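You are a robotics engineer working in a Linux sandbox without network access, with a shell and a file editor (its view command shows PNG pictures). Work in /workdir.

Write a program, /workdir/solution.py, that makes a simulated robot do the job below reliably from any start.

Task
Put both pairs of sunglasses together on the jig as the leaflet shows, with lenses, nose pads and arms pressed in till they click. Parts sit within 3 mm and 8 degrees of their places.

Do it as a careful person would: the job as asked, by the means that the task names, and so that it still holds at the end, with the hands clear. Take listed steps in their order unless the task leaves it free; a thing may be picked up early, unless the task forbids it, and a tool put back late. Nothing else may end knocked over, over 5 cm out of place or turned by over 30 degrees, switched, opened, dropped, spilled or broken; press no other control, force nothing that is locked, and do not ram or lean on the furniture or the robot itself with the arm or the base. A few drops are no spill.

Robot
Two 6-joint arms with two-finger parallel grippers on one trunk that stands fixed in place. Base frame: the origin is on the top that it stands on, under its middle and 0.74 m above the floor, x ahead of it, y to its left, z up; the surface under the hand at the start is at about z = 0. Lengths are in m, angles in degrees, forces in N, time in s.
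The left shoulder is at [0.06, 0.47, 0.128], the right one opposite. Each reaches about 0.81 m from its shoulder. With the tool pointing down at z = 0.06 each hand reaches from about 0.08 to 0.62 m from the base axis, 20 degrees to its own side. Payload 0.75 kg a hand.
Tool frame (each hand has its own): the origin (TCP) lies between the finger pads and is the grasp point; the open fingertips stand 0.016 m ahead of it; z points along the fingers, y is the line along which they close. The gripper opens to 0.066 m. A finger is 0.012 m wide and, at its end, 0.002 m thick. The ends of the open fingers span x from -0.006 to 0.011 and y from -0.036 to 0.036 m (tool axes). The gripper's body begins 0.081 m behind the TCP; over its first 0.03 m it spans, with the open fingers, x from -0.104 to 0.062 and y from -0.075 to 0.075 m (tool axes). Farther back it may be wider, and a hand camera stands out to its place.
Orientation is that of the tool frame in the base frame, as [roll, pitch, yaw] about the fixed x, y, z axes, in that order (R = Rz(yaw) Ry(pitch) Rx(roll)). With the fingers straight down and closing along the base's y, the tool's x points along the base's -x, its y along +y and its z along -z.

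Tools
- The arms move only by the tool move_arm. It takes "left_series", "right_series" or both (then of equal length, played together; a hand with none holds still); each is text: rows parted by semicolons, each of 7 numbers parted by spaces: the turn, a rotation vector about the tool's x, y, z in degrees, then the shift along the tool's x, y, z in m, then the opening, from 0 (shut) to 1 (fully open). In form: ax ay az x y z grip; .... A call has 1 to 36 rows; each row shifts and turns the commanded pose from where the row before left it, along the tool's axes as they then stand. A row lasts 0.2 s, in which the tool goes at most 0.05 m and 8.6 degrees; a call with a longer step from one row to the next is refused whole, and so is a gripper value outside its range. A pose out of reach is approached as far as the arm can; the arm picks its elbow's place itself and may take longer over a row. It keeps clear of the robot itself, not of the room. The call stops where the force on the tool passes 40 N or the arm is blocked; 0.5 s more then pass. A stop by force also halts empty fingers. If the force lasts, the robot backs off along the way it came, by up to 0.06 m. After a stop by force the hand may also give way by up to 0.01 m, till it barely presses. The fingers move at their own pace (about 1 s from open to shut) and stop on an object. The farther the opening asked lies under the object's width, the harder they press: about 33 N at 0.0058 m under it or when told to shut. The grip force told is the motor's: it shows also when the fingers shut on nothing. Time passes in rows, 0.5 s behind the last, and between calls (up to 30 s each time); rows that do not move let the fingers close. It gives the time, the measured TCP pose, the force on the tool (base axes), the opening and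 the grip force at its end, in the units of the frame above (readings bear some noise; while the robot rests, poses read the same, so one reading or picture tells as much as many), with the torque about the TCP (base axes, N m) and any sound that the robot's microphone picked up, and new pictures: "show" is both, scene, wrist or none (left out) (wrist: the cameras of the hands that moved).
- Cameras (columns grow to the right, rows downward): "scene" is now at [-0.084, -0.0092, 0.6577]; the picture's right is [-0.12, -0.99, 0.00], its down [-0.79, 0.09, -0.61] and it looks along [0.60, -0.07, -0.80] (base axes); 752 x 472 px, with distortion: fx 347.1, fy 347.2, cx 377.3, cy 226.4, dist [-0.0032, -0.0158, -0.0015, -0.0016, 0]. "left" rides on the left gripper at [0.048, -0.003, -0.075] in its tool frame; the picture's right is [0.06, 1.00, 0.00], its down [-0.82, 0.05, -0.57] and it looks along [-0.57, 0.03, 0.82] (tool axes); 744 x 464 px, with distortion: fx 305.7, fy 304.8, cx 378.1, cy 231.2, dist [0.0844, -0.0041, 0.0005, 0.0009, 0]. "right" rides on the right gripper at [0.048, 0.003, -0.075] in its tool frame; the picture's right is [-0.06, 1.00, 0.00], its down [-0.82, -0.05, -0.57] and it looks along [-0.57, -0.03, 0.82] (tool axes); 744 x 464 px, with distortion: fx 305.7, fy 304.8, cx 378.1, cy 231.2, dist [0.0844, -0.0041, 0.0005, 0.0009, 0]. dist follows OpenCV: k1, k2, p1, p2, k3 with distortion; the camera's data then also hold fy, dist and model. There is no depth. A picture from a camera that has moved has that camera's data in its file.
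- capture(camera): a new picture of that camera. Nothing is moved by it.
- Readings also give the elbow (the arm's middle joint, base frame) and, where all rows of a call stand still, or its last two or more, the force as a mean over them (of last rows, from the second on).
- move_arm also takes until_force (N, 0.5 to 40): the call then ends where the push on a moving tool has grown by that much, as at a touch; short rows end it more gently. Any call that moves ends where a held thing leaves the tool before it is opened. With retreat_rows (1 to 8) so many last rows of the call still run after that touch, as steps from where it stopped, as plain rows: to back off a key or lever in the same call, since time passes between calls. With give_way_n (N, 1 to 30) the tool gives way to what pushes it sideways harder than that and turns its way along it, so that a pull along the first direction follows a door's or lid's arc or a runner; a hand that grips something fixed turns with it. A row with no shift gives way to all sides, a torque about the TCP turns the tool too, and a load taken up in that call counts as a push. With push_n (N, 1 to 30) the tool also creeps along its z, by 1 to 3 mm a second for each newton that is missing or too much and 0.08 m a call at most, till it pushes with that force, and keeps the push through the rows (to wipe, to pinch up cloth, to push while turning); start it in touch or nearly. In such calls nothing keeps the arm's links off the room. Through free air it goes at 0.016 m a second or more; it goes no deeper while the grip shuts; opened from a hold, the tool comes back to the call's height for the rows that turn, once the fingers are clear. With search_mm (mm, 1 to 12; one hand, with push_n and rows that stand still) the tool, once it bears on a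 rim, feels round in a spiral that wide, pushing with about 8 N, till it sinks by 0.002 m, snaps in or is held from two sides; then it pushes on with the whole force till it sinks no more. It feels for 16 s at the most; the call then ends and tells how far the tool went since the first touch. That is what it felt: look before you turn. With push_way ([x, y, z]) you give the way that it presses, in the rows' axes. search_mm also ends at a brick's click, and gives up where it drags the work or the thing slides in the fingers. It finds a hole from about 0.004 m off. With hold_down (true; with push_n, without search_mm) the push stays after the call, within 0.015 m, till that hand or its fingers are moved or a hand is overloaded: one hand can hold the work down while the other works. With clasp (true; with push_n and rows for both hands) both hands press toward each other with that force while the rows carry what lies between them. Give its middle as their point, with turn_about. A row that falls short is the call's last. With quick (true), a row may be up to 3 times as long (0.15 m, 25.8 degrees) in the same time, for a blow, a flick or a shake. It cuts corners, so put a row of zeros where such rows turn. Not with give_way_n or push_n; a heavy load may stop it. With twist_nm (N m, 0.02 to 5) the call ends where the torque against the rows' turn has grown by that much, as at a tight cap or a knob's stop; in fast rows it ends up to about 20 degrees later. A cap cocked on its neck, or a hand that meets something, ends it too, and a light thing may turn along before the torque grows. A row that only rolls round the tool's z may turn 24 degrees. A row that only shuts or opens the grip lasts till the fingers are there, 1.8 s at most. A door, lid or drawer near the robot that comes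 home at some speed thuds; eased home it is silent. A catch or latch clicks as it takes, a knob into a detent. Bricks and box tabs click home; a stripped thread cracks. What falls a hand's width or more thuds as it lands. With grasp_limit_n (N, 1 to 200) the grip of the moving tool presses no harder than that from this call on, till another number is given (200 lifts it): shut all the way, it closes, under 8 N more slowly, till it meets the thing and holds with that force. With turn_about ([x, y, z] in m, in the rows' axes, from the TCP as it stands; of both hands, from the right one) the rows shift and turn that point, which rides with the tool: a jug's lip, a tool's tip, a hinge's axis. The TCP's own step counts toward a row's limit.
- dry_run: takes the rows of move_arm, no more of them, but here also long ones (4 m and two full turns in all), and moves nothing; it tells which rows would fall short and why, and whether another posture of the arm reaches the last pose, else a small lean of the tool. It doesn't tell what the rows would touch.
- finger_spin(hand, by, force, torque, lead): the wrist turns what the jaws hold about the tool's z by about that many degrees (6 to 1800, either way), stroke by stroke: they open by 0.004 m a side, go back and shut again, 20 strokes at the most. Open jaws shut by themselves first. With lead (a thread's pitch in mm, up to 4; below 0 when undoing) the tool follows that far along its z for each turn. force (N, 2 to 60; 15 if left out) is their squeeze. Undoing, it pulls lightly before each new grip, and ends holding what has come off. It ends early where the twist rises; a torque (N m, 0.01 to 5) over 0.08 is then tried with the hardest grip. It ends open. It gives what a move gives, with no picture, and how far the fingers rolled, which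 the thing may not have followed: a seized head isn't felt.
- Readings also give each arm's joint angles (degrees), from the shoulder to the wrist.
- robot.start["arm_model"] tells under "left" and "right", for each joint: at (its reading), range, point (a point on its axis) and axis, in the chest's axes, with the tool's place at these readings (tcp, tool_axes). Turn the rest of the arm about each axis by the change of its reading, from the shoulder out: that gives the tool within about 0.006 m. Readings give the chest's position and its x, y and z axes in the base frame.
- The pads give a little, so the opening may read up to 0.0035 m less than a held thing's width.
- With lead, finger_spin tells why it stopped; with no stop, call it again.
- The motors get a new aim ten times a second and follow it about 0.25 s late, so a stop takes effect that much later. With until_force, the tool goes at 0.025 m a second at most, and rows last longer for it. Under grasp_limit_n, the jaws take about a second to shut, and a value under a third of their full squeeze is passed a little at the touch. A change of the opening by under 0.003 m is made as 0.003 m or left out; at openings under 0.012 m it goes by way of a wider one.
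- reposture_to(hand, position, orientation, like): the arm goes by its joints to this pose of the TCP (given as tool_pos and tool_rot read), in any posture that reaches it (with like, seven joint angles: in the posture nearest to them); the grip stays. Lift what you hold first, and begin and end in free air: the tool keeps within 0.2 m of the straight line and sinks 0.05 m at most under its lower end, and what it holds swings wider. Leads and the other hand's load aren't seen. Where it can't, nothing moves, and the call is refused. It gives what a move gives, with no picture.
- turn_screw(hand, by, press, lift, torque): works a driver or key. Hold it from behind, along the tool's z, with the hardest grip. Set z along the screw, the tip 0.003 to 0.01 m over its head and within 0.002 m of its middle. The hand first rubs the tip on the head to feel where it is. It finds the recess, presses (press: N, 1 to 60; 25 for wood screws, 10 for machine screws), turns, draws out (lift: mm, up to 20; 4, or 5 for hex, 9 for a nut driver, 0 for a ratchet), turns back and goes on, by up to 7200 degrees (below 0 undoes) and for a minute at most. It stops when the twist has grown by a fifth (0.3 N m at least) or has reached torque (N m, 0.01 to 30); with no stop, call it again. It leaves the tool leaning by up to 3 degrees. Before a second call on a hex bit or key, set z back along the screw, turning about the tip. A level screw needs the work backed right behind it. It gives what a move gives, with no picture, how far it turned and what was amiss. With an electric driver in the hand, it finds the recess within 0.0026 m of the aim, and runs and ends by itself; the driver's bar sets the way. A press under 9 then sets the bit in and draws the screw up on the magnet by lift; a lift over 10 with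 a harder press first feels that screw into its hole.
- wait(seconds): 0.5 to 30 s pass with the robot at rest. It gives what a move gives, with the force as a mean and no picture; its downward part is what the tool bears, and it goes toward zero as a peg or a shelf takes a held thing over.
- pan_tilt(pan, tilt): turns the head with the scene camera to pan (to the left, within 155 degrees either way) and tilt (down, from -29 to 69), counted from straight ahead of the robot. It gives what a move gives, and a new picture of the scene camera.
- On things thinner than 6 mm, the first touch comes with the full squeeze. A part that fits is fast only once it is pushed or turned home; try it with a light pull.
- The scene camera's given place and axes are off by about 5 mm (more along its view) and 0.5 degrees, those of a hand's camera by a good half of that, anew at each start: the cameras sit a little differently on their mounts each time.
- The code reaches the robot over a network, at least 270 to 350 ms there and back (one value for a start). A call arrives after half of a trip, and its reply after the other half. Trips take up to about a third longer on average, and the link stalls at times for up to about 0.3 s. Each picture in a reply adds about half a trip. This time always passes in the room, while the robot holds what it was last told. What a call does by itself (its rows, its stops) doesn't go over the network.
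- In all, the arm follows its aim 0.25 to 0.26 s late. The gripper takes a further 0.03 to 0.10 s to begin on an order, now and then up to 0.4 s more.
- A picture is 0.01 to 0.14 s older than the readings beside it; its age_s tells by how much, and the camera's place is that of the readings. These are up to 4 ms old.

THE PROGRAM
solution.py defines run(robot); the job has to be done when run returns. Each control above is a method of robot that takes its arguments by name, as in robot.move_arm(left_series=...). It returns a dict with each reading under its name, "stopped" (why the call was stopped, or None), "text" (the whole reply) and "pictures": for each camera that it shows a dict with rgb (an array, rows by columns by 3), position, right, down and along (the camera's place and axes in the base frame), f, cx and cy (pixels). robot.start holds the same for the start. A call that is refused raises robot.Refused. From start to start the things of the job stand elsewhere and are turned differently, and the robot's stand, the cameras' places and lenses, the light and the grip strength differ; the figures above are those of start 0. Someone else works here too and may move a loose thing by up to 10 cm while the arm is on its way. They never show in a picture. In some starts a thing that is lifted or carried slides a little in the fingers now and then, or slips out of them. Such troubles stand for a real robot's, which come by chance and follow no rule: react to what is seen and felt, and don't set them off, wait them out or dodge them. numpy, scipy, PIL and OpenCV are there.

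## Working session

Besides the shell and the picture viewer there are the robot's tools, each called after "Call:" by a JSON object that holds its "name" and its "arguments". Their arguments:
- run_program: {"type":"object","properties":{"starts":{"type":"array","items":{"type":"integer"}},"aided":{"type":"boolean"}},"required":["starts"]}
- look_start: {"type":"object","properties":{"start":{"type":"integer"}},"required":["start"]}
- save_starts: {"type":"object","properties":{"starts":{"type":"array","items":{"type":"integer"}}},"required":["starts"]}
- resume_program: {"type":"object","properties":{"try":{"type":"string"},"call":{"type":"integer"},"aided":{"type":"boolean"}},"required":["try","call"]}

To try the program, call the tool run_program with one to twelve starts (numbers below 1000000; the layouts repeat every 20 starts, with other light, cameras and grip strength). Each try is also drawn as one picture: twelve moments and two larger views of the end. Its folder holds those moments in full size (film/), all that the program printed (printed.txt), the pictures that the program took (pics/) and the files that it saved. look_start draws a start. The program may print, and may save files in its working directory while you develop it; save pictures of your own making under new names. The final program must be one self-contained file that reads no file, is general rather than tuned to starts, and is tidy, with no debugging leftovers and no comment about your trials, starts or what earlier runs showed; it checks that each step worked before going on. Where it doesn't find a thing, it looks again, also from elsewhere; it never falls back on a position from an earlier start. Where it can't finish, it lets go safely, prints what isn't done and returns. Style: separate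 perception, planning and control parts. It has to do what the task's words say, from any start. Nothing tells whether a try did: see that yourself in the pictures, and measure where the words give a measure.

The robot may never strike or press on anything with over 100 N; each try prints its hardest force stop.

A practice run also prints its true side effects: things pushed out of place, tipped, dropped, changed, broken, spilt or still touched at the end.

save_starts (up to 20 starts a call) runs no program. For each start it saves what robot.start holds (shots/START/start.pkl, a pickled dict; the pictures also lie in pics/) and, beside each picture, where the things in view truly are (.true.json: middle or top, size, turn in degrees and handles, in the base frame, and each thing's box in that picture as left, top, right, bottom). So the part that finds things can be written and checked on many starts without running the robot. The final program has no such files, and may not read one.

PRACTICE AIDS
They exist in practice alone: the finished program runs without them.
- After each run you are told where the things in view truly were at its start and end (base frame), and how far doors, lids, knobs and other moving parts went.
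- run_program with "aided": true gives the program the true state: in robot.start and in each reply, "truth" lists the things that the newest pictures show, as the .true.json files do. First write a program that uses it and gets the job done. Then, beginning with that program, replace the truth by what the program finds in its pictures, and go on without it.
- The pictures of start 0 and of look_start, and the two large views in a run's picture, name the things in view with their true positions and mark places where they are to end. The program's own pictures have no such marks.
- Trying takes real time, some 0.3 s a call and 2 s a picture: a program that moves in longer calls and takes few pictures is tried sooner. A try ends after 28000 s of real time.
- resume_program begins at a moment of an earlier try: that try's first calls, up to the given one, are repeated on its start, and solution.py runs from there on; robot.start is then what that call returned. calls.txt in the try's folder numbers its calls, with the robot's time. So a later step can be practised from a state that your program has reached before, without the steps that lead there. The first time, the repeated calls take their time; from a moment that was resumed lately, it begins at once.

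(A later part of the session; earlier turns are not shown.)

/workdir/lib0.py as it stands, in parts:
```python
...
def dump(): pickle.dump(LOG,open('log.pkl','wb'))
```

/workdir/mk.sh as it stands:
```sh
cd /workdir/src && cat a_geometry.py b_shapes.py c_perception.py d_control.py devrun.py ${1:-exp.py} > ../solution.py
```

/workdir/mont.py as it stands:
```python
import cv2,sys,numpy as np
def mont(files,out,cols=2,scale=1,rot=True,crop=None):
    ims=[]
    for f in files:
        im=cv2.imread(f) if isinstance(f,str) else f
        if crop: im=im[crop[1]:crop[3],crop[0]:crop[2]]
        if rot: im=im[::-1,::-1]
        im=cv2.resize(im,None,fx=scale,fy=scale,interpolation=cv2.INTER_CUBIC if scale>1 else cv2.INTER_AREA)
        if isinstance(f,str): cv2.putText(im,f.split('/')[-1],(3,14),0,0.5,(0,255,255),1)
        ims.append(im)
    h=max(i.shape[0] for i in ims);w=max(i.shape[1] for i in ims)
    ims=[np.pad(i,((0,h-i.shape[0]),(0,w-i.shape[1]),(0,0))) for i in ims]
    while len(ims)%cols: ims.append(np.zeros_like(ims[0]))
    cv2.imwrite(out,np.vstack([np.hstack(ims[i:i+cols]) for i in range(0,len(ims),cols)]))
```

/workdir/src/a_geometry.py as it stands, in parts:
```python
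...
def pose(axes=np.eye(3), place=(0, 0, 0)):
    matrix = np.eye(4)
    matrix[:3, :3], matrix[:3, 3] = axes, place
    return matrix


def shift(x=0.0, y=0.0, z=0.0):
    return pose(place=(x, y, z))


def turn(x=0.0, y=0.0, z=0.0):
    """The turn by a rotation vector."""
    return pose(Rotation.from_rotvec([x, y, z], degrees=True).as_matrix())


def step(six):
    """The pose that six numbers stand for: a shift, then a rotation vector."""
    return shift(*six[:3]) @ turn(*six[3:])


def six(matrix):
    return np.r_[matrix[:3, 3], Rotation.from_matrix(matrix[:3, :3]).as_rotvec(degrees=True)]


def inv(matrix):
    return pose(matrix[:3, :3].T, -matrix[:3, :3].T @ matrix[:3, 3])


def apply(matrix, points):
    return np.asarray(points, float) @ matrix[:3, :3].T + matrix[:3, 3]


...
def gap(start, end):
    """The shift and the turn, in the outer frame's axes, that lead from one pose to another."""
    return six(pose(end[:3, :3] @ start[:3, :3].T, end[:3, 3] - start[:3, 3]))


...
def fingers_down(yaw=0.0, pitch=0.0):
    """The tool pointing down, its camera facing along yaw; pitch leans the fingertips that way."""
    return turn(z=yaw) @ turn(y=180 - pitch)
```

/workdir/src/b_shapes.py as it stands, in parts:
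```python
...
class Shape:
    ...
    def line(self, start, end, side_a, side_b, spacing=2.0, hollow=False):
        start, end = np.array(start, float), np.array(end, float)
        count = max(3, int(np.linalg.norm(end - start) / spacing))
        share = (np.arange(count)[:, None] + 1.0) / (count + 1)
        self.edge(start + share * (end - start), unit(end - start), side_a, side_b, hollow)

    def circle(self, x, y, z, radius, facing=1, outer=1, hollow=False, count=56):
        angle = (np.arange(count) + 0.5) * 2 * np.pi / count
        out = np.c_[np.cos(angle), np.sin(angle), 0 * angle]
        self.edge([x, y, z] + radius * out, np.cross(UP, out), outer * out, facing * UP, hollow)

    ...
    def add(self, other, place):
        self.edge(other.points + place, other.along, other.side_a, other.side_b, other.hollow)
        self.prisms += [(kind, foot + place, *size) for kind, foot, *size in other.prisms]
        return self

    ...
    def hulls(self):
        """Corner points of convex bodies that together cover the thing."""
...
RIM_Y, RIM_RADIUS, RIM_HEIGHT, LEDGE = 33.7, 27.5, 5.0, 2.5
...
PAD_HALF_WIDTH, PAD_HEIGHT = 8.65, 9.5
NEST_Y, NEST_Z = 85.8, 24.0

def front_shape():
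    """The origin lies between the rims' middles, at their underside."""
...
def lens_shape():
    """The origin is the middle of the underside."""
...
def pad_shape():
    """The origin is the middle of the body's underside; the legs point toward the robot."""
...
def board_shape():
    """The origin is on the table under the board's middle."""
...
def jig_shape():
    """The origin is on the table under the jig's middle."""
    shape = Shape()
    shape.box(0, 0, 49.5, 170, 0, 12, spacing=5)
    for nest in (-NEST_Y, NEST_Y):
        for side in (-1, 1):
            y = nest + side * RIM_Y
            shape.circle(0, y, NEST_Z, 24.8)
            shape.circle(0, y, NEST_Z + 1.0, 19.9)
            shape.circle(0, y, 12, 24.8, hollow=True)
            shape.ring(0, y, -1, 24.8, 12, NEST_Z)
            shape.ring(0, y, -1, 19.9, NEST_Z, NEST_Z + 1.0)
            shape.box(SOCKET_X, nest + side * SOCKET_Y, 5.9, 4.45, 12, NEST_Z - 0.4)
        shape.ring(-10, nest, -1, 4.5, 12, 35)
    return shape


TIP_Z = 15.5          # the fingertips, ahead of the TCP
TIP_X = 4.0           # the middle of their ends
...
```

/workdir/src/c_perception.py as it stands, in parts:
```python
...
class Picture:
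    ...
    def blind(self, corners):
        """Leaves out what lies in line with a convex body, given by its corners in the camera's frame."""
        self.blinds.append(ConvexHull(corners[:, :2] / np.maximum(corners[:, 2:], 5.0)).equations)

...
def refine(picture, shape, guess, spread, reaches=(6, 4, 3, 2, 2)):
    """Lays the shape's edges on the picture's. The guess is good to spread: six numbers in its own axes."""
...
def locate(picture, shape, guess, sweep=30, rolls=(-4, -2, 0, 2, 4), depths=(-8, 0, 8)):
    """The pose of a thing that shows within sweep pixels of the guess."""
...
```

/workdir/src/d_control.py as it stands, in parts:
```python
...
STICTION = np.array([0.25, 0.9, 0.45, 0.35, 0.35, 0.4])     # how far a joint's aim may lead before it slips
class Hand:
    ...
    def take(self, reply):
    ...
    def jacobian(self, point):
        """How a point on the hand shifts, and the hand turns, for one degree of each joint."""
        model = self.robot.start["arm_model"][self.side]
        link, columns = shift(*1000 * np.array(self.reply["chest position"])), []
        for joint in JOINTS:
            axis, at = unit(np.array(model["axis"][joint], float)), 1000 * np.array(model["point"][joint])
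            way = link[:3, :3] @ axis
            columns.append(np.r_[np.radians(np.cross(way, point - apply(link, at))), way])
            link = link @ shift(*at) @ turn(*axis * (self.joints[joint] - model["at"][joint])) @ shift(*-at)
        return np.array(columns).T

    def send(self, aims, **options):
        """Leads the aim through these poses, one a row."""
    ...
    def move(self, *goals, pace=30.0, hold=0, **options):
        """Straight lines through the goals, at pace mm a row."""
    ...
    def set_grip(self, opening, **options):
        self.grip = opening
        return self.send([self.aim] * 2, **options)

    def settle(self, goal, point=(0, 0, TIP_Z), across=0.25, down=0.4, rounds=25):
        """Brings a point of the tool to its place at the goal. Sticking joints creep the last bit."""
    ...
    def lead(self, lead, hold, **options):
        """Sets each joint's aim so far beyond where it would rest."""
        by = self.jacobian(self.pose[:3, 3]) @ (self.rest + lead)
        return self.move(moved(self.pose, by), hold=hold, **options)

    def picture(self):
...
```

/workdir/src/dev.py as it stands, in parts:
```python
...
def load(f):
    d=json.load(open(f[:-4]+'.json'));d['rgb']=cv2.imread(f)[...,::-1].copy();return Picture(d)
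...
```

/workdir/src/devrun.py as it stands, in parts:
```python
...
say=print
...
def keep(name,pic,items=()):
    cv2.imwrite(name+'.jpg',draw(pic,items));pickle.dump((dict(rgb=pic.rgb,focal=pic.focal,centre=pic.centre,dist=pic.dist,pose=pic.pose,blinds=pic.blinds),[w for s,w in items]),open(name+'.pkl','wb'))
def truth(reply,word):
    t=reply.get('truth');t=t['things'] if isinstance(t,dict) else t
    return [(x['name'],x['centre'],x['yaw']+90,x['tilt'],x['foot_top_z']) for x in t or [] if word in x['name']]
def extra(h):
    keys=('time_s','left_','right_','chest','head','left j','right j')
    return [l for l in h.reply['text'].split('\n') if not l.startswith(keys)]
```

```bash
cd /workdir && cut -c1-330 runs/011_start0/printed.txt; ls runs/011_start0
```

```text
[ 41.14   3.26 -67.94 -26.8  -28.67  90.48] 0.9625
jig0 t 6.2 0.75 472 [ 0.8   6.1   8.87  1.61  1.07 -2.52]
b0 t 11.9 0.83 492 [-2.17  3.34  0.46  1.55  0.84 -3.  ]
b1 t 14.8 0.83 439 [ 1.1  -1.66 -0.01 -0.12 -0.22 -0.22]
front [-55.22  -0.04  20.46  -0.13  -0.02  -0.01] 0.8844984802431611 291
settle 9 [-0.25 -0.21 -0.19] [-0.93 -0.38  0.75] [0.01 0.07 0.  ]
b2 t 41.4 0.81 424 [ 1.18 -1.27 -0.07 -0.01 -0.13 -0.22]
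grip 54.1 33.0 []
held [-0.64  0.35  0.09  0.19  0.06 -0.63] 0.8208955223880597 275 [('coral sunglasses front', [0.236, -0.31, 0.061], -9.0, 1, [0.054, 0.067])]
jig1 t 51.7 0.81 236 [ 1.54 -0.79  0.58  0.05 -0.11 -0.22]
held [-0.16 -0.27 -1.4  -0.35 -0.76  0.7 ] 0.3940298507462687 132
settle 8 [-0.02 -0.05  0.02] [-0.07 -0.42  0.1 ] [-0.04  0.01  0.18]
jig2 t 75.6 0.86 230 [ 0.67 -0.44 -0.36 -0.12 -0.09 -0.13]
settle 9 [-0.09  0.16  0.11] [-0.4  -0.68  0.15] [-0.02  0.1   0.12]
3 [  0.1  -85.96  26.9    0.37   0.7   -0.17] [1.3 1.3 0.2]
settle 8 [0.   0.11 0.01] [-0.02 -0.91  0.25] [0.08 0.19 0.11]
1.5 [  0.   -85.91  25.49  -0.03   0.9   -0.27] [-3.6 -4.6 -0.8]
settle 9 [-0.48  0.23  0.37] [ 0.32 -0.33 -0.73] [0.19 0.15 0.09]
0 [  0.4  -86.02  23.64  -0.35   0.33   0.71] [1.4 0.2 2.6]
settle 9 [-0.53  0.07 -0.92] [ 0.43 -0.23 -0.72] [0.31 0.5  0.08]
-1.5 [  0.52 -85.85  23.38  -0.45   0.23   0.71] [-3.8 -6.2  6.4]
jig3 t 174.1 0.82 195 [ 0.19 -0.14 -0.23  0.03 -0.05 -0.01]
[  0.36 -85.69  23.66  -0.48   0.28   0.72] [-4.  -5.7  7.3] []
[ -1.01 -83.17  22.68  -0.08   0.48   0.73] [-1.  -0.1  1.7] []
aimerr [ -2.16  -2.94 -10.1   -0.83   1.02  -0.03]
jig4 t 181.4 0.79 294 [-0.48  0.14  0.09 -0.05 -0.21  0.07]
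front on jig [ -0.52 -86.63  24.84   0.01   0.08  -0.37] 0.8818443804034583 [('coral sunglasses front', [0.349, -0.085, 0.036], 0.0, 0, [0.03, 0.041])]
[-2.7  -2.9  -8.4  -0.96  0.85  0.1 ] 182.8 []
{'stopped': None, 'text': 'every row is in reach', 'every row is in reach': '', 'truth': [{'name': 'tortoiseshell sunglasses front', 'centre': [0.232, 0.282, 0.026], 'size': [0.141, 0.055, 0.011], 'yaw': -88.0, 'tilt': 0, 'foot_top_z': [0.02, 0.031]}, {'name': 'coral sunglasses front', 'centre': [0.349, -0.085, 0.036], 'size': [
b0.jpg
b0.pkl
b1.jpg
b1.pkl
b2.jpg
b2.pkl
calls.txt
film
film.png
held.jpg
held.pkl
jig0.jpg
jig0.pkl
jig1.jpg
jig1.pkl
jig2.jpg
jig2.pkl
jig3.jpg
jig3.pkl
jig4.jpg
jig4.pkl
jig5.jpg
jig5.pkl
pics
printed.txt
solution.py
```

View /workdir/runs/011_start0/jig5.jpg

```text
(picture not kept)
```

```bash
cd /workdir/src && sed -i 's/NEST_Y, NEST_Z = 85.8, 24.0/NEST_Y, NEST_Z = 85.8, 30.0/; s/49.5, 170, 0, 12, spacing/49.5, 170, 0, 18, spacing/; s/circle(0, y, 12, 24.8/circle(0, y, 18, 24.8/; s/24.8, 12, NEST_Z)/24.8, 18, NEST_Z)/; s/4.45, 12, NEST_Z/4.45, 18, NEST_Z/; s/4.5, 12, 35/4.5, 18, 35/' b_shapes.py && cat >> devrun.py <<'EOF'
FRONT,LENS,PAD,JIG=front_shape(),lens_shape(),pad_shape(),jig_shape()
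def tips(x,y,z,yaw=0,pitch=0,at=TIP_X): return shift(x,y,z)@fingers_down(yaw,pitch)@shift(-at,0,-TIP_Z)
def look(h,shape,guess,name,held=None,wide=True):
    pic=h.picture()
    if held:
        for body in held[0].hulls(): pic.blind(apply(inv(h.mount)@held[1],body))
    f=locate(pic,shape,guess) if wide else refine(pic,shape,guess,[5,5,5,1,1,1])
    say(name,'t',h.reply['time_s'],'%.2f'%f.share,f.count,six(inv(guess)@f.pose));keep(name,pic,[(shape,f.pose)]);pic.blinds=pic.blinds[:2];return pic,f.pose
def part(pic,shape,guess,name,spread=[2,2,2,3,3,3]):
    f=refine(pic,shape,guess,spread);say(name,'%.2f'%f.share,f.count,six(inv(guess)@f.pose));keep(name,pic,[(shape,f.pose)]);return f.pose
def sync(h,g):
    o=h.robot.reposture_to(hand=h.side,position=list(g[:3,3]/1000),orientation=list(Rotation.from_matrix(g[:3,:3]).as_euler('xyz',degrees=True)),like=list(h.joints));h.take(o);h.aim=g
MOUNT0=step([41.14,3.26,-67.94,-26.8,-28.67,90.48])
START=None
EOF
python - <<'EOF'
s=open('d_control.py').read()
s=s.replace('''model = self.robot.start["arm_model"][self.side]''','''model = (self.robot.start.get("arm_model") or ARM_MODEL)[self.side]''')
open('d_control.py','w').write(s)
import pickle
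m=pickle.load(open('../shots/0/start.pkl','rb'))['arm_model']
open('devrun.py','a').write('ARM_MODEL='+repr({k:{a:(b.tolist() if hasattr(b,'tolist') else b) for a,b in v.items()} for k,v in m.items() if k in('left','right')})+'\n')
EOF
cat > exp.py <<'EOF'
def run(robot):
    h=Hand(robot,'right');h.mount=MOUNT0;say('arm_model' in robot.start)
    sync(h,shift(z=60)@h.pose)
    B=board_shape().add(LENS,[8,50,21.8]).add(LENS,[8,-50,21.8]).add(PAD,[12.8,0,20.4])
    O=shift(293,-315,0)@turn(z=-8);Jg=shift(350,0,0)
    h.move(shift(z=60)@h.aim,O@tips(-20,-50,180,0,6),O@tips(8,-50,80,0,6));pic,O=look(h,B,O,'b0')
    h.move(O@tips(8,-50,38,0,6));pic,O=look(h,B,O,'b1',wide=False)
    L=part(pic,LENS,O@shift(8,-50,21.8),'l1',[2,2,.2,.2,.2,.1])
    h.set_grip(54)
    g=L@tips(0,0,3+2,0,6,5);h.move(g,pace=8);h.settle(g,across=.6,down=.7)
    pic,O=look(h,B,O,'b2',wide=False);L=part(pic,LENS,O@shift(8,-50,21.8),'l2',[2,2,.2,.2,.2,.1])
    g=L@tips(0,0,3-2,0,6,5);h.settle(g,across=.5,down=.2);h.lead(np.zeros(6),0)
    h.set_grip(0,grasp_limit_n=15);say('grip',h.opening,h.reply['right_grip_force'],extra(h),six(inv(g)@h.pose));inh=inv(h.pose)@L
    h.move(O@tips(8,-50,60,0,6),pace=10);pic=h.picture();inh=inv(h.pose)@part(pic,LENS,h.pose@inh,'held');say(h.opening,truth(h.reply,'blue'))
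    S=jig_shape().add(FRONT,[0,-NEST_Y,NEST_Z]);y=-NEST_Y-RIM_Y
    h.move(O@tips(-20,-50,100,0,6),Jg@shift(0,y,NEST_Z+70)@inv(inh))
    pic,Jg=look(h,S,Jg,'jig0',(LENS,inh))
    h.move(Jg@shift(0,y,NEST_Z+25)@inv(inh))
    pic,Jg=look(h,S,Jg,'jig1',(LENS,inh),False);inh=inv(h.pose)@part(pic,LENS,h.pose@inh,'held1')
    g=Jg@shift(0,y,NEST_Z+8)@inv(inh);h.move(g,pace=8);h.settle(g,inh[:3,3])
    pic,Jg=look(h,S,Jg,'jig2',(LENS,inh),False)
    for b in LENS.hulls(): pic.blind(apply(inv(h.mount)@inh,b))
    F=part(pic,FRONT,Jg@shift(0,-NEST_Y,NEST_Z),'f2')
    for z in (6,4.5,3.5):
        g=F@shift(0,-RIM_Y,z)@inv(inh);h.settle(g,inh[:3,3],rounds=8);say(z,six(inv(F)@h.pose@inh),h.force,extra(h))
    h.lead(np.zeros(6),0)
    pic=h.picture();part(pic,LENS,h.pose@inh,'held3');say(truth(h.reply,'blue'))
    h.set_grip(52);say(six(inv(F)@h.pose@inh),h.force,extra(h))
    h.move(shift(z=30)@h.aim,pace=10)
    pic,Jg=look(h,S,Jg,'jig4',None,False);F=part(pic,FRONT,Jg@shift(0,-NEST_Y,NEST_Z),'f4');L=part(pic,LENS,F@shift(0,-RIM_Y,3.5),'l4');say(truth(h.reply,'blue'))
    h.set_grip(0,grasp_limit_n=200)
    g=F@tips(0,-RIM_Y,11,0,0);h.move(g,pace=8);h.settle(g,across=1,down=1)
    for n in (4,8,12,16,20,25):
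        h.send([h.aim]*10,push_n=n);say(n,h.reply['time_s'],six(inv(g)@h.pose),h.force,extra(h))
    h.move(shift(z=30)@h.aim,pace=10);h.set_grip(66)
    pic,Jg=look(h,S,Jg,'jig5',None,False);F=part(pic,FRONT,Jg@shift(0,-NEST_Y,NEST_Z),'f5');L=part(pic,LENS,F@shift(0,-RIM_Y,2.5),'l5');say(truth(h.reply,'blue'))
EOF
sh ../mk.sh; tail -5 ../runs/011_start0/calls.txt
```

```text
73 178.6 s move_arm
74 180.2 s move_arm
75 181.4 s move_arm
76 182.8 s reposture_to
77 183.1 s dry_run
```

Call:
{"name": "resume_program", "arguments": {"try": "011_start0", "call": 75, "aided": true}}

```text
start 0: the program ran to its end; ended at 530 s after 143 calls; force stops 0; side effects: none; picture: runs/012_start0/film.png
truly, at the start (base frame, m): tortoiseshell sunglasses front middle [0.232, 0.282, 0.026], turned -88.0 degrees; coral sunglasses front middle [0.239, -0.307, 0.026], turned -98.0 degrees; green lens middle [0.293, 0.334, 0.023], turned -88.0 degrees; green lens middle [0.297, 0.234, 0.023], turned -88.0 degrees; orange nose pad middle [0.294, 0.284, 0.025], turned -88.0 degrees; tortoiseshell sunglasses arm middle [0.338, 0.32, 0.08], turned -88.0 degrees; tortoiseshell sunglasses arm middle [0.34, 0.25, 0.08], turned -88.0 degrees; blue lens middle [0.308, -0.266, 0.023], turned -98.0 degrees; blue lens middle [0.294, -0.365, 0.023], turned -98.0 degrees; white nose pad middle [0.301, -0.316, 0.025], turned -98.0 degrees; coral sunglasses arm middle [0.35, -0.288, 0.08], turned -98.0 degrees; coral sunglasses arm middle [0.34, -0.357, 0.08], turned -98.0 degrees; sunglasses jig middle [0.35, 0.0, 0.018], turned -90.0 degrees; tortoiseshell parts board middle [0.287, 0.284, 0.022], turned -88.0 degrees; leaflet middle [0.556, -0.084, 0.133], turned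 -85.0 degrees; coral parts board middle [0.293, -0.315, 0.022], turned -98.0 degrees
truly, at the end (base frame, m): tortoiseshell sunglasses front middle [0.232, 0.282, 0.026], turned -88.0 degrees; coral sunglasses front middle [0.364, -0.113, 0.038], turned -119.0 degrees; green lens middle [0.293, 0.334, 0.023], turned -88.0 degrees; green lens middle [0.297, 0.234, 0.023], turned -88.0 degrees; orange nose pad middle [0.294, 0.284, 0.025], turned -88.0 degrees; tortoiseshell sunglasses arm middle [0.338, 0.32, 0.08], turned -88.0 degrees; tortoiseshell sunglasses arm middle [0.34, 0.25, 0.08], turned -88.0 degrees; blue lens middle [0.312, -0.267, 0.023], turned -98.0 degrees; blue lens middle [0.349, -0.139, 0.038], turned -102.0 degrees; white nose pad middle [0.305, -0.316, 0.025], turned -98.0 degrees; coral sunglasses arm middle [0.354, -0.288, 0.08], turned -98.0 degrees; coral sunglasses arm middle [0.344, -0.356, 0.08], turned -99.0 degrees; sunglasses jig middle [0.35, 0.0, 0.018], turned -90.0 degrees; leaflet middle [0.556, -0.084, 0.133], turned -85.0 degrees; coral parts board middle [0.297, -0.315, 0.022], turned -98.0 degrees; tortoiseshell parts board middle [0.287, 0.284, 0.022], turned -88.0 degrees
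9 5.06] [ 0.53 -1.34  0.25] [-0.16  0.39  0.09]
b2 t 261.7 0.83 140 [ 4.4  -0.89  0.47 -0.09 -0.13  0.08]
l2 0.89 72 [-0.06 -0.1   0.14 -0.06  0.09 -0.  ]
settle 24 [0.19 0.52 0.96] [ 0.11 -0.63  0.3 ] [-0.12 -0.65 -0.1 ]
grip 44.8 16.1 [] [ 0.32 -1.38  0.57  0.25  0.79  0.2 ]
held 1.00 56 [-0.25 -1.44 -0.04  0.11 -0.06  0.  ]
44.8 [('blue lens', [0.312, -0.267, 0.023], -8.0, 0, [0.022, 0.025]), ('blue lens', [0.292, -0.37, 0.053], -8.0, 1, [0.051, 0.055])]
jig0 t 337.8 0.73 255 [ 0.82  5.95  3.47  1.46  0.66 -3.  ]
jig1 t 340.7 0.51 113 [-0.91 -0.65  2.76  0.95  0.58  0.49]
held1 0.90 55 [-0.49 -0.    1.1  -0.41  2.41 -0.02]
settle 10 [-0.03  0.12  0.21] [ 0.27 -0.29  0.21] [-0.   -0.9  -0.11]
jig2 t 369.9 0.49 85 [-0.26 -0.59  1.98  0.79 -0.3   0.06]
f2 0.55 55 [ 0.12 -0.58 -0.87  1.68  1.4   0.33]
settle 7 [-0.26 -2.1  -0.91] [ 0.34 -0.3   0.05] [-0.1  -1.1   0.07]
6 [  0.58 -32.07   6.8   -0.35   0.28  -0.09] [3.8 5.  0.9] []
settle 7 [-1.02 -1.3  -2.47] [-0.42  0.44 -0.02] [-0.14 -0.77  0.25]
4.5 [  0.78 -32.26   6.89   0.43  -0.42   0.07] [5.2 6.5 7.7] []
settle 7 [-0.79 -1.09 -3.67] [-0.8   0.66 -0.06] [-0.16 -0.41  0.43]
3.5 [  0.63 -32.34   7.09   0.82  -0.62   0.14] [ 3.7  6.4 13.1] []
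held3 0.91 59 [ 0.44 -0.1  -0.87 -0.68  1.15  0.  ]
[('blue lens', [0.312, -0.267, 0.023], -8.0, 0, [0.022, 0.025]), ('blue lens', [0.349, -0.118, 0.037], 1.0, 4, [0.034, 0.04])]
[ -0.94 -30.5    7.17   0.9   -0.67   0.76] [2.5 3.8 5.7] []
jig4 t 439.9 0.22 75 [ 3.34 -0.46 -1.07 -0.6  -0.34 -1.75]
f4 0.25 61 [-0.02  0.07 -0.94  0.34  2.22 -0.34]
l4 0.35 26 [-0.69  0.17  1.5  -0.62  1.36 -0.08]
[('blue lens', [0.312, -0.267, 0.023], -8.0, 0, [0.022, 0.025]), ('blue lens', [0.349, -0.129, 0.053], -10.0, 11, [0.047, 0.06])]
settle 24 [ 2.96 -4.05 -3.94] [ 0.12 -0.68  2.05] [-0.27  0.16  0.12]
4 511.1 [ 6.2   1.84 -6.64  0.98  1.49  1.72] [-5.2 -1.4  7.4] []
8 513.9 [ 5.95  2.56 -6.62  0.87  1.38  1.91] [-3.7  0.9 11.1] []
12 516.7 [ 4.97  4.22 -4.28  0.16  1.06  2.11] [-1.8  1.6 13.4] []
16 519.5 [ 3.78  5.42 -2.58 -0.23  0.76  2.1 ] [-2.2  1.2 16.4] []
20 522.4 [ 3.36  5.99 -1.27 -0.43  0.65  2.09] [-2.4  0.4 22. ] []
25 525.2 [-1.23  6.06  0.31 -1.21  0.05  1.86] [-1.6 -0.2 29.8] []
jig5 t 530.0 0.29 100 [ 0.46 -0.16  0.19 -0.05  0.51  0.  ]
f5 0.26 59 [-0.23 -0.23  0.9  -0.64  1.36 -0.44]
l5 0.49 35 [-0.13  1.44  0.27 -1.59  3.58 -0.12]
[('blue lens', [0.312, -0.267, 0.023], -8.0, 0, [0.022, 0.025]), ('blue lens', [0.349, -0.139, 0.038], -12.0, 6, [0.034, 0.042])]
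```

```bash
cd /workdir && head -12 runs/012_start0/printed.txt | cut -c1-250; python -c "
from mont import mont
mont(['runs/012_start0/%s.jpg'%n for n in ['b2','jig2','held3','jig4']],'pics/a.png',cols=2,rot=False,scale=.5)"
```

```text
True
b0 t 189.1 0.82 248 [ 0.22  6.2   1.96  2.01  0.42 -2.83]
b1 t 192.0 0.80 179 [ 1.01 -1.92  0.14 -0.02  0.05 -0.39]
l1 0.99 70 [-0.11 -0.06  0.23  0.   -0.05  0.  ]
settle 24 [4.25 2.89 5.06] [ 0.53 -1.34  0.25] [-0.16  0.39  0.09]
b2 t 261.7 0.83 140 [ 4.4  -0.89  0.47 -0.09 -0.13  0.08]
l2 0.89 72 [-0.06 -0.1   0.14 -0.06  0.09 -0.  ]
settle 24 [0.19 0.52 0.96] [ 0.11 -0.63  0.3 ] [-0.12 -0.65 -0.1 ]
grip 44.8 16.1 [] [ 0.32 -1.38  0.57  0.25  0.79  0.2 ]
held 1.00 56 [-0.25 -1.44 -0.04  0.11 -0.06  0.  ]
44.8 [('blue lens', [0.312, -0.267, 0.023], -8.0, 0, [0.022, 0.025]), ('blue lens', [0.292, -0.37, 0.053], -8.0, 1, [0.051, 0.055])]
jig0 t 337.8 0.73 255 [ 0.82  5.95  3.47  1.46  0.66 -3.  ]
```

View /workdir/pics/a.png

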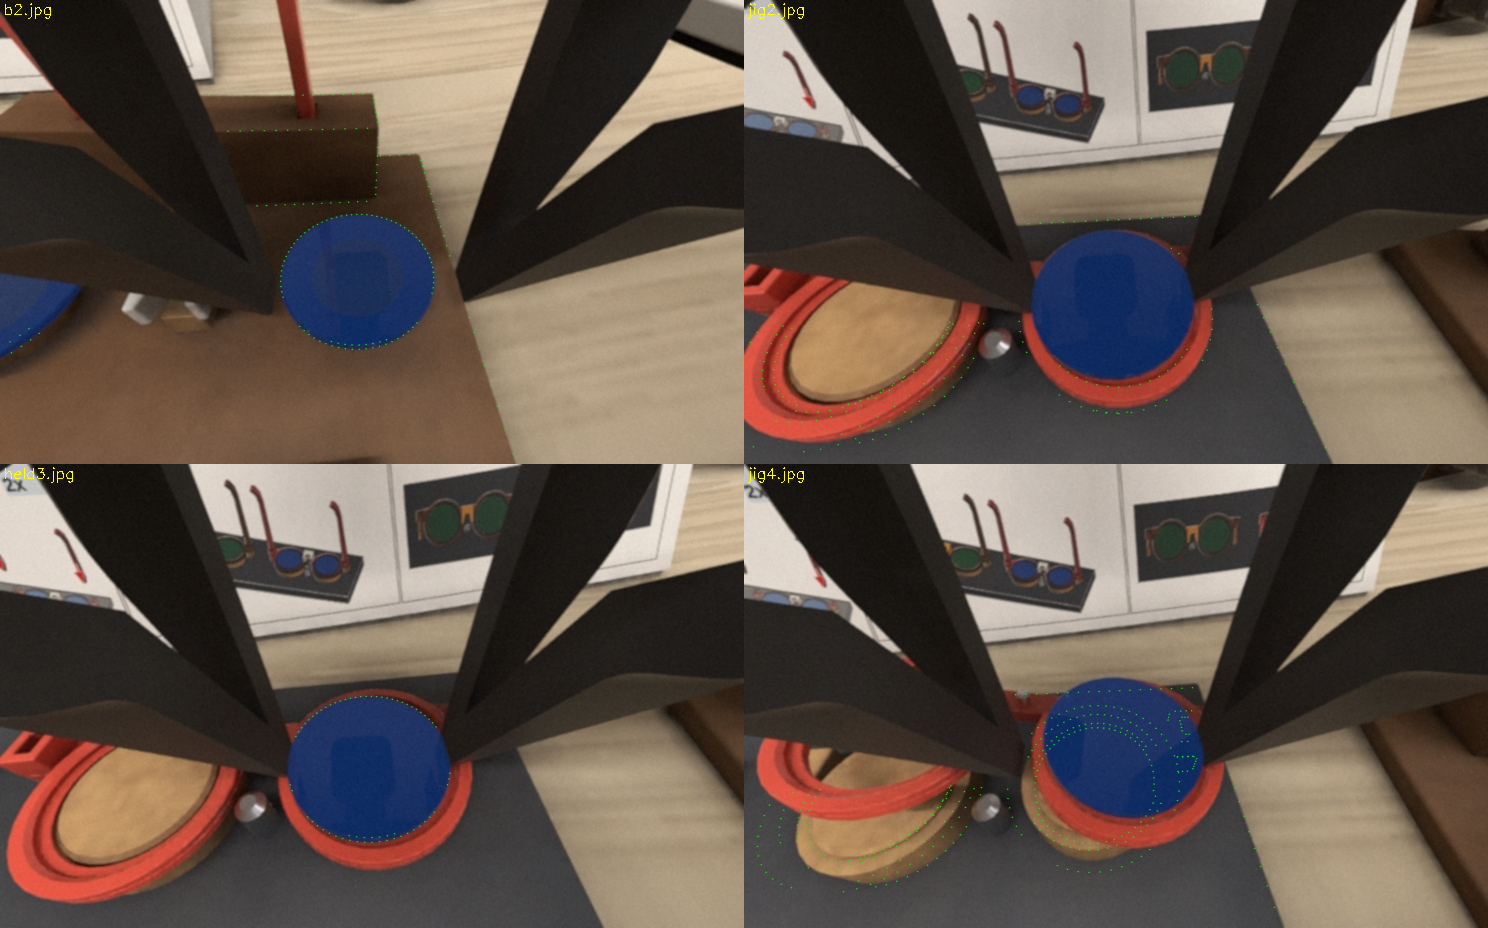

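```bash
cd /workdir/src && cat > exp.py <<'EOF'
def run(robot):
    rng=np.random.default_rng(1);log=[]
    H=[Hand(robot,'right'),Hand(robot,'left')]
    for h in H: h.rest=np.zeros(6)
    def rec(h,tag,u,n,t0,p0,J):
        r=h.reply;s=h.side
        log.append(dict(side=s,tag=tag,u=u,n=n,dt=r['time_s']-t0,p0=p0,p1=h.pose,aim=h.aim,J=J,f=h.force,mf=r.get(s+'_mean force'),m=r[s+'_moment'],q=h.joints))
    for h,places in ((H[1],[(270,330,80,0,6)]),(H[0],[(330,-100,100,90,0),(240,-330,190,0,6)])):
        for k,pl in enumerate(places):
            g=tips(*pl) if pl[2]>150 else tips(pl[0]-70,pl[1],pl[2]+60,*pl[3:])
            h.move(shift(z=50)@g,g)
            for i in range(45):
                drift=np.linalg.solve(h.jacobian(h.pose[:3,3]),gap(h.pose,g))
                u=STICTION*rng.uniform(0,1.6,6)*np.sign(drift+rng.normal(0,.7,6)*STICTION)+[0,-.1,-.1,0,0,0];n=int(rng.choice([3,12]))
                t0=h.reply['time_s'];p0=h.pose;J=h.jacobian(h.pose[:3,3])
                h.lead(u,n);rec(h,k,u,n,t0,p0,J)
        if h.side=='left': h.move(shift(z=100)@h.aim)
    g=shift(z=30)@h.aim;t0=h.reply['time_s'];sync(h,g);h.send([h.aim]*8);rec(h,'sync',0,8,t0,h.pose,h.jacobian(h.pose[:3,3]))
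    g=shift(z=-30)@h.aim;t0=h.reply['time_s'];sync(h,g);h.send([h.aim]*8);rec(h,'sync',0,8,t0,h.pose,h.jacobian(h.pose[:3,3]))
    pickle.dump(log,open('log.pkl','wb'))
EOF
sh ../mk.sh
```

```text
(no output)
```

Call:
{"name": "run_program", "arguments": {"starts": [0,3]}}

```text
start 0: the program ran to its end; ended at 373 s after 143 calls; force stops 0; side effects: none; picture: runs/013_start0/film.png
truly, at the start (base frame, m): tortoiseshell sunglasses front middle [0.232, 0.282, 0.026], turned -88.0 degrees; coral sunglasses front middle [0.239, -0.307, 0.026], turned -98.0 degrees; green lens middle [0.293, 0.334, 0.023], turned -88.0 degrees; green lens middle [0.297, 0.234, 0.023], turned -88.0 degrees; orange nose pad middle [0.294, 0.284, 0.025], turned -88.0 degrees; tortoiseshell sunglasses arm middle [0.338, 0.32, 0.08], turned -88.0 degrees; tortoiseshell sunglasses arm middle [0.34, 0.25, 0.08], turned -88.0 degrees; blue lens middle [0.308, -0.266, 0.023], turned -98.0 degrees; blue lens middle [0.294, -0.365, 0.023], turned -98.0 degrees; white nose pad middle [0.301, -0.316, 0.025], turned -98.0 degrees; coral sunglasses arm middle [0.35, -0.288, 0.08], turned -98.0 degrees; coral sunglasses arm middle [0.34, -0.357, 0.08], turned -98.0 degrees; sunglasses jig middle [0.35, 0.0, 0.018], turned -90.0 degrees; tortoiseshell parts board middle [0.287, 0.284, 0.022], turned -88.0 degrees; leaflet middle [0.556, -0.084, 0.133], turned -85.0 degrees; coral parts board middle [0.293, -0.315, 0.022], turned -98.0 degrees
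truly, at the end (base frame, m): tortoiseshell sunglasses front middle [0.232, 0.282, 0.026], turned -88.0 degrees; coral sunglasses front middle [0.239, -0.307, 0.026], turned -98.0 degrees; green lens middle [0.293, 0.334, 0.023], turned -88.0 degrees; green lens middle [0.297, 0.234, 0.023], turned -88.0 degrees; orange nose pad middle [0.294, 0.284, 0.025], turned -88.0 degrees; tortoiseshell sunglasses arm middle [0.338, 0.32, 0.08], turned -88.0 degrees; tortoiseshell sunglasses arm middle [0.34, 0.25, 0.08], turned -88.0 degrees; blue lens middle [0.308, -0.266, 0.023], turned -98.0 degrees; blue lens middle [0.294, -0.365, 0.023], turned -98.0 degrees; white nose pad middle [0.301, -0.316, 0.025], turned -98.0 degrees; coral sunglasses arm middle [0.35, -0.288, 0.08], turned -98.0 degrees; coral sunglasses arm middle [0.34, -0.357, 0.08], turned -98.0 degrees; coral parts board middle [0.293, -0.315, 0.022], turned -98.0 degrees; tortoiseshell parts board middle [0.287, 0.284, 0.022], turned -88.0 degrees; sunglasses jig middle [0.35, 0.0, 0.018], turned -90.0 degrees; leaflet middle [0.556, -0.084, 0.133], turned -85.0 degrees

start 3: the program ran to its end; ended at 380 s after 143 calls; force stops 0; side effects: none; picture: runs/013_start3/film.png
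truly, at the start (base frame, m): tortoiseshell sunglasses front middle [0.264, 0.32, 0.026], turned -66.0 degrees; coral sunglasses front middle [0.194, -0.351, 0.026], turned -60.0 degrees; green lens middle [0.301, 0.392, 0.023], turned -66.0 degrees; green lens middle [0.342, 0.301, 0.023], turned -66.0 degrees; orange nose pad middle [0.321, 0.346, 0.025], turned -66.0 degrees; tortoiseshell sunglasses arm middle [0.347, 0.396, 0.08], turned -66.0 degrees; tortoiseshell sunglasses arm middle [0.376, 0.332, 0.08], turned -66.0 degrees; blue lens middle [0.224, -0.276, 0.023], turned -60.0 degrees; blue lens middle [0.274, -0.363, 0.023], turned -60.0 degrees; white nose pad middle [0.248, -0.32, 0.025], turned -60.0 degrees; coral sunglasses arm middle [0.27, -0.267, 0.08], turned -60.0 degrees; coral sunglasses arm middle [0.304, -0.328, 0.08], turned -60.0 degrees; sunglasses jig middle [0.35, 0.0, 0.018], turned -90.0 degrees; leaflet middle [0.571, -0.027, 0.133], turned -98.0 degrees; tortoiseshell parts board middle [0.314, 0.343, 0.022], turned -66.0 degrees; coral parts board middle [0.242, -0.324, 0.022], turned -60.0 degrees
truly, at the end (base frame, m): tortoiseshell sunglasses front middle [0.264, 0.32, 0.026], turned -66.0 degrees; coral sunglasses front middle [0.194, -0.351, 0.026], turned -60.0 degrees; green lens middle [0.301, 0.392, 0.023], turned -66.0 degrees; green lens middle [0.342, 0.301, 0.023], turned -66.0 degrees; orange nose pad middle [0.321, 0.346, 0.025], turned -66.0 degrees; tortoiseshell sunglasses arm middle [0.347, 0.396, 0.08], turned -66.0 degrees; tortoiseshell sunglasses arm middle [0.376, 0.332, 0.08], turned -66.0 degrees; blue lens middle [0.224, -0.276, 0.023], turned -60.0 degrees; blue lens middle [0.274, -0.363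, 0.023], turned -60.0 degrees; white nose pad middle [0.248, -0.32, 0.025], turned -60.0 degrees; coral sunglasses arm middle [0.27, -0.267, 0.08], turned -60.0 degrees; coral sunglasses arm middle [0.304, -0.328, 0.08], turned -60.0 degrees; coral parts board middle [0.242, -0.324, 0.022], turned -60.0 degrees; tortoiseshell parts board middle [0.314, 0.343, 0.022], turned -66.0 degrees; sunglasses jig middle [0.35, 0.0, 0.018], turned -90.0 degrees
```

```bash
cd /workdir && cat > t.py <<'EOF'
for f in ['a_geometry']: exec(open('src/%s.py'%f).read())
import pickle
np.set_printoptions(precision=3,suppress=True,linewidth=170)
im=np.full((4*240,6*260,3),255,np.uint8)
DS=np.array([.25,.9,.45,.35,.35,.4])
for a,st in enumerate((0,3)):
  L=pickle.load(open(f'runs/013_start{st}/log.pkl','rb'))
  for b,(side,tag) in enumerate((('left',0),('right',0),('right',1))):
    R=[l for l in L if l['side']==side and l['tag']==tag]
    lead=np.array([np.linalg.solve(l['J'],gap(l['p1'],l['aim'])) for l in R])
    d=np.array([np.linalg.solve(l['J'],gap(l['p0'],l['p1'])) for l in R]);u=np.array([l['u'] for l in R]);dt=np.array([l['dt'] for l in R])
    tau=np.array([l['J'][:3].T@np.array(l['mf'] if l['mf'] is not None else l['f'])*180/np.pi/1000+l['J'][3:].T@np.array(l['m']) for l in R])
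    fit=[np.polyfit(tau[:,j],lead[:,j],1) for j in range(6)]
    print(st,side,tag,'slope',np.array(fit)[:,0],'icpt',np.array(fit)[:,1],'sd',np.array([np.std(np.polyval(fit[j],tau[:,j])-lead[:,j]) for j in range(6)]))
    if b<2:
      for j in range(6):
        ox,oy=260*j+130,240*(2*a+b)+120;cv2.line(im,(ox-125,oy),(ox+125,oy),(200,)*3);cv2.line(im,(ox,oy-115),(ox,oy+115),(200,)*3)
        for k in (-1,1): cv2.line(im,(ox+k*65,oy-115),(ox+k*65,oy+115),(230,)*3)
        for x,y,t in zip(u[:,j],d[:,j],dt): cv2.circle(im,(int(ox+x/DS[j]*65),int(oy-y/DS[j]*90)),2,(0,0,255) if t>2.5 else (255,0,0),-1)
  for l in L[-2:]:
    print('sync',np.linalg.solve(l['J'],gap(l['p1'],l['aim'])),np.array([np.polyval(fit[j],(l['J'][:3].T@np.array(l['mf'])*180/np.pi/1000+l['J'][3:].T@np.array(l['m']))[j]) for j in range(6)]))
cv2.imwrite('pics/a.png',im)
EOF
python t.py
```

```text
0 left 0 slope [-0.427 -0.405 -0.243 -1.018 -0.115 -0.326] icpt [-0.007  0.102 -0.199  0.234  0.212 -0.009] sd [0.171 0.315 0.147 0.118 0.11  0.236]
0 right 0 slope [-0.678 -0.587 -0.158 -1.271 -0.001 -1.306] icpt [ 0.062  0.116 -0.254  0.017  0.09   0.044] sd [0.12  0.492 0.171 0.122 0.161 0.192]
0 right 1 slope [ 0.549 -0.748 -0.194 -0.517 -0.021 -3.012] icpt [ 0.4    0.492 -0.633 -0.46   0.361  0.479] sd [0.151 0.266 0.129 0.108 0.136 0.208]
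sync [ 0.186 -0.073 -0.848 -0.052  0.131  0.325] [ 0.361  0.192 -0.956 -0.423  0.348  0.361]
sync [ 0.05  -0.123 -0.063  0.087 -0.124 -0.123] [ 0.347  0.873 -0.447 -0.465  0.363  0.406]
3 left 0 slope [-0.278 -0.106 -0.263 -0.403  0.006  0.778] icpt [ 0.03   0.149 -0.205  0.123  0.265 -0.004] sd [0.162 0.278 0.144 0.119 0.113 0.222]
3 right 0 slope [-0.69  -0.645 -0.049 -1.365 -0.067 -1.658] icpt [-0.012  0.4   -0.441 -0.005  0.242 -0.129] sd [0.132 0.313 0.205 0.156 0.153 0.23 ]
3 right 1 slope [-0.304 -1.031 -0.077 -1.015 -0.113  1.531] icpt [ 0.509  0.637 -0.696 -0.56   0.287  0.496] sd [0.197 0.188 0.112 0.166 0.132 0.24 ]
sync [-0.016  0.019 -0.821  0.159  0.335 -0.026] [ 0.513  0.433 -0.796 -0.423  0.239  0.5  ]
sync [ 0.061  0.075 -0.151  0.304 -0.189 -0.273] [ 0.497  1.013 -0.653 -0.582  0.268  0.459]
```

```bash
cd /workdir && cat > t2.py <<'EOF'
for f in ['a_geometry']: exec(open('src/%s.py'%f).read())
import pickle
np.set_printoptions(precision=2,suppress=True,linewidth=170)
L=pickle.load(open(f'runs/013_start0/log.pkl','rb'))
for side,tag in (('left',0),('right',0),('right',1)):
    R=[l for l in L if l['side']==side and l['tag']==tag]
    lead=np.array([np.linalg.solve(l['J'],gap(l['p1'],l['aim'])) for l in R])
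    W=np.array([np.r_[l['mf'],l['m'],1] for l in R])
    c=np.linalg.lstsq(W,lead,rcond=None)[0];print((W@c-lead).std(0),lead.std(0),W.std(0))
for l in R[:14]:
    tau=l['J'][:3].T@np.array(l['mf'])*180/np.pi/1000+l['J'][3:].T@np.array(l['m'])
    print(l['n'],l['u'],np.linalg.solve(l['J'],gap(l['p0'],l['p1'])),tau)
for k in range(0,20,2):
    o=pickle.load(open(f'shots/{k}/start.pkl','rb'));print(o['left_tool_pos'],o['left_tool_rot'],o['right_tool_pos'],o['right_tool_rot'],o['chest axes'][0])
EOF
python t2.py
```

```text
[0.15 0.15 0.12 0.11 0.1  0.22] [0.17 0.33 0.25 0.14 0.12 0.24] [1.52 1.67 1.4  0.08 0.08 0.03 0.  ]
[0.12 0.12 0.15 0.12 0.15 0.18] [0.13 0.6  0.26 0.14 0.16 0.19] [1.94 3.6  1.53 0.09 0.06 0.02 0.  ]
[0.14 0.13 0.12 0.1  0.11 0.19] [0.15 0.33 0.18 0.11 0.14 0.22] [1.38 1.02 1.23 0.06 0.06 0.02 0.  ]
3 [ 0.06  0.99 -0.52 -0.3   0.24  0.42] [-0.12 -0.06  0.31 -0.   -0.25  0.  ] [-0.03 -0.01  0.48  0.01  0.44  0.01]
12 [ 0.15  0.6   0.39 -0.44 -0.03  0.24] [-0.15  0.02  0.62 -0.01 -0.37 -0.11] [ 0.06 -0.4  -1.09  0.02 -0.24  0.01]
12 [ 0.06 -0.   -0.59 -0.52  0.44  0.01] [-0.25 -0.18 -0.04  0.03  0.06 -0.27] [ 0.06  0.23 -0.66  0.03 -0.58  0.04]
12 [ 0.13 -0.77 -0.82 -0.39  0.03  0.58] [-0.21 -0.86 -0.03  0.15 -0.15  0.1 ] [ 0.11  0.57  0.26 -0.01 -0.22 -0.05]
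12 [ 0.3   0.67 -0.8  -0.48  0.08  0.07] [ 0.05 -0.02 -0.03 -0.04 -0.45  0.04] [-0.03  0.06 -0.12 -0.02  0.01  0.  ]
12 [ 0.03  0.83 -0.51 -0.41  0.53  0.15] [-0.14 -0.    0.08  0.01 -0.08 -0.14] [ 0.1  -0.23 -1.08 -0.   -0.38 -0.01]
12 [ 0.32  0.19 -0.11 -0.36  0.18  0.15] [-0.11 -0.03  0.07  0.08  0.03 -0.12] [ 0.02 -0.11 -1.08 -0.01 -0.62  0.01]
12 [ 0.36  0.62 -0.52 -0.3   0.01  0.61] [-0.03 -0.07  0.07  0.22 -0.19  0.04] [ 0.1   0.06  0.17  0.04  0.17 -0.01]
3 [ 0.33  0.83 -0.58 -0.48  0.04  0.33] [-0.07  0.05 -0.06  0.02 -0.13 -0.08] [-0.02 -0.02  0.08 -0.06  0.19  0.02]
12 [ 0.28  1.23 -0.45 -0.39  0.49  0.07] [-0.05  0.16  0.01  0.06  0.05 -0.04] [ 0.04 -0.26 -0.17  0.01 -0.01  0.01]
3 [ 0.07  1.16 -0.41 -0.01  0.15  0.25] [-0.18  0.25  0.07  0.29 -0.17 -0.2 ] [ 0.12 -0.24 -0.02  0.04  0.32 -0.  ]
3 [ 0.18  0.41 -0.64 -0.44  0.01  0.1 ] [-0.19 -0.01 -0.01  0.03 -0.26 -0.1 ] [ 0.03  0.23 -0.16 -0.02 -0.11  0.02]
12 [ 0.27  0.76 -0.82 -0.36  0.22  0.2 ] [ 0.01 -0.02  0.03 -0.05 -0.23  0.01] [0.02 0.11 0.01 0.01 0.09 0.02]
3 [ 0.38  1.19 -0.42 -0.24  0.08  0.07] [-0.04  0.2  -0.01  0.22 -0.25 -0.07] [ 0.08 -0.39 -0.51  0.12  0.13  0.03]
[0.3282, 0.3183, 0.2641] [179.5, -0.6, 179.9] [0.2881, -0.0179, 0.215] [-179.1, -0.5, -179.7] [1.0, 0.0004, 0.0]
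[0.2924, 0.1991, 0.2823] [179.4, -0.4, 179.8] [0.3498, -0.046, 0.2152] [-179.2, -0.6, -179.8] [1.0, 0.0, 0.0]
[0.3281, 0.1296, 0.2611] [179.3, -0.6, 179.8] [0.3304, -0.1224, 0.2161] [-179.3, -0.5, -179.7] [1.0, 0.0004, 0.0]
[0.4084, 0.2591, 0.2167] [179.5, -0.4, 179.9] [0.3263, -0.1356, 0.2596] [-179.4, -0.5, -179.8] [1.0, 0.0, 0.0]
[0.3736, 0.1852, 0.2161] [179.3, -0.7, 179.8] [0.3368, -0.102, 0.2156] [-179.3, -0.7, -179.6] [1.0, 0.0004, 0.0]
[0.3995, 0.3778, 0.2634] [179.7, -0.8, -180.0] [0.2879, -0.0211, 0.2153] [-179.2, -0.4, -179.8] [1.0, 0.0, 0.0]
[0.2996, 0.1872, 0.2528] [179.3, -0.6, 179.9] [0.3412, -0.0901, 0.2542] [-179.2, -0.6, -179.7] [1.0, 0.0004, 0.0]
[0.3274, 0.129, 0.2161] [179.4, -0.6, 179.7] [0.332, -0.1174, 0.2158] [-179.2, -0.6, -179.8] [1.0, 0.0, 0.0]
[0.323, 0.3165, 0.3162] [179.6, -0.6, 179.9] [0.2881, -0.0154, 0.2154] [-179.2, -0.4, -179.7] [1.0, 0.0, 0.0]
[0.373, 0.1855, 0.2164] [179.5, -0.7, 179.8] [0.3268, -0.1313, 0.2659] [-179.3, -0.6, -179.7] [1.0, 0.0004, 0.0]
```

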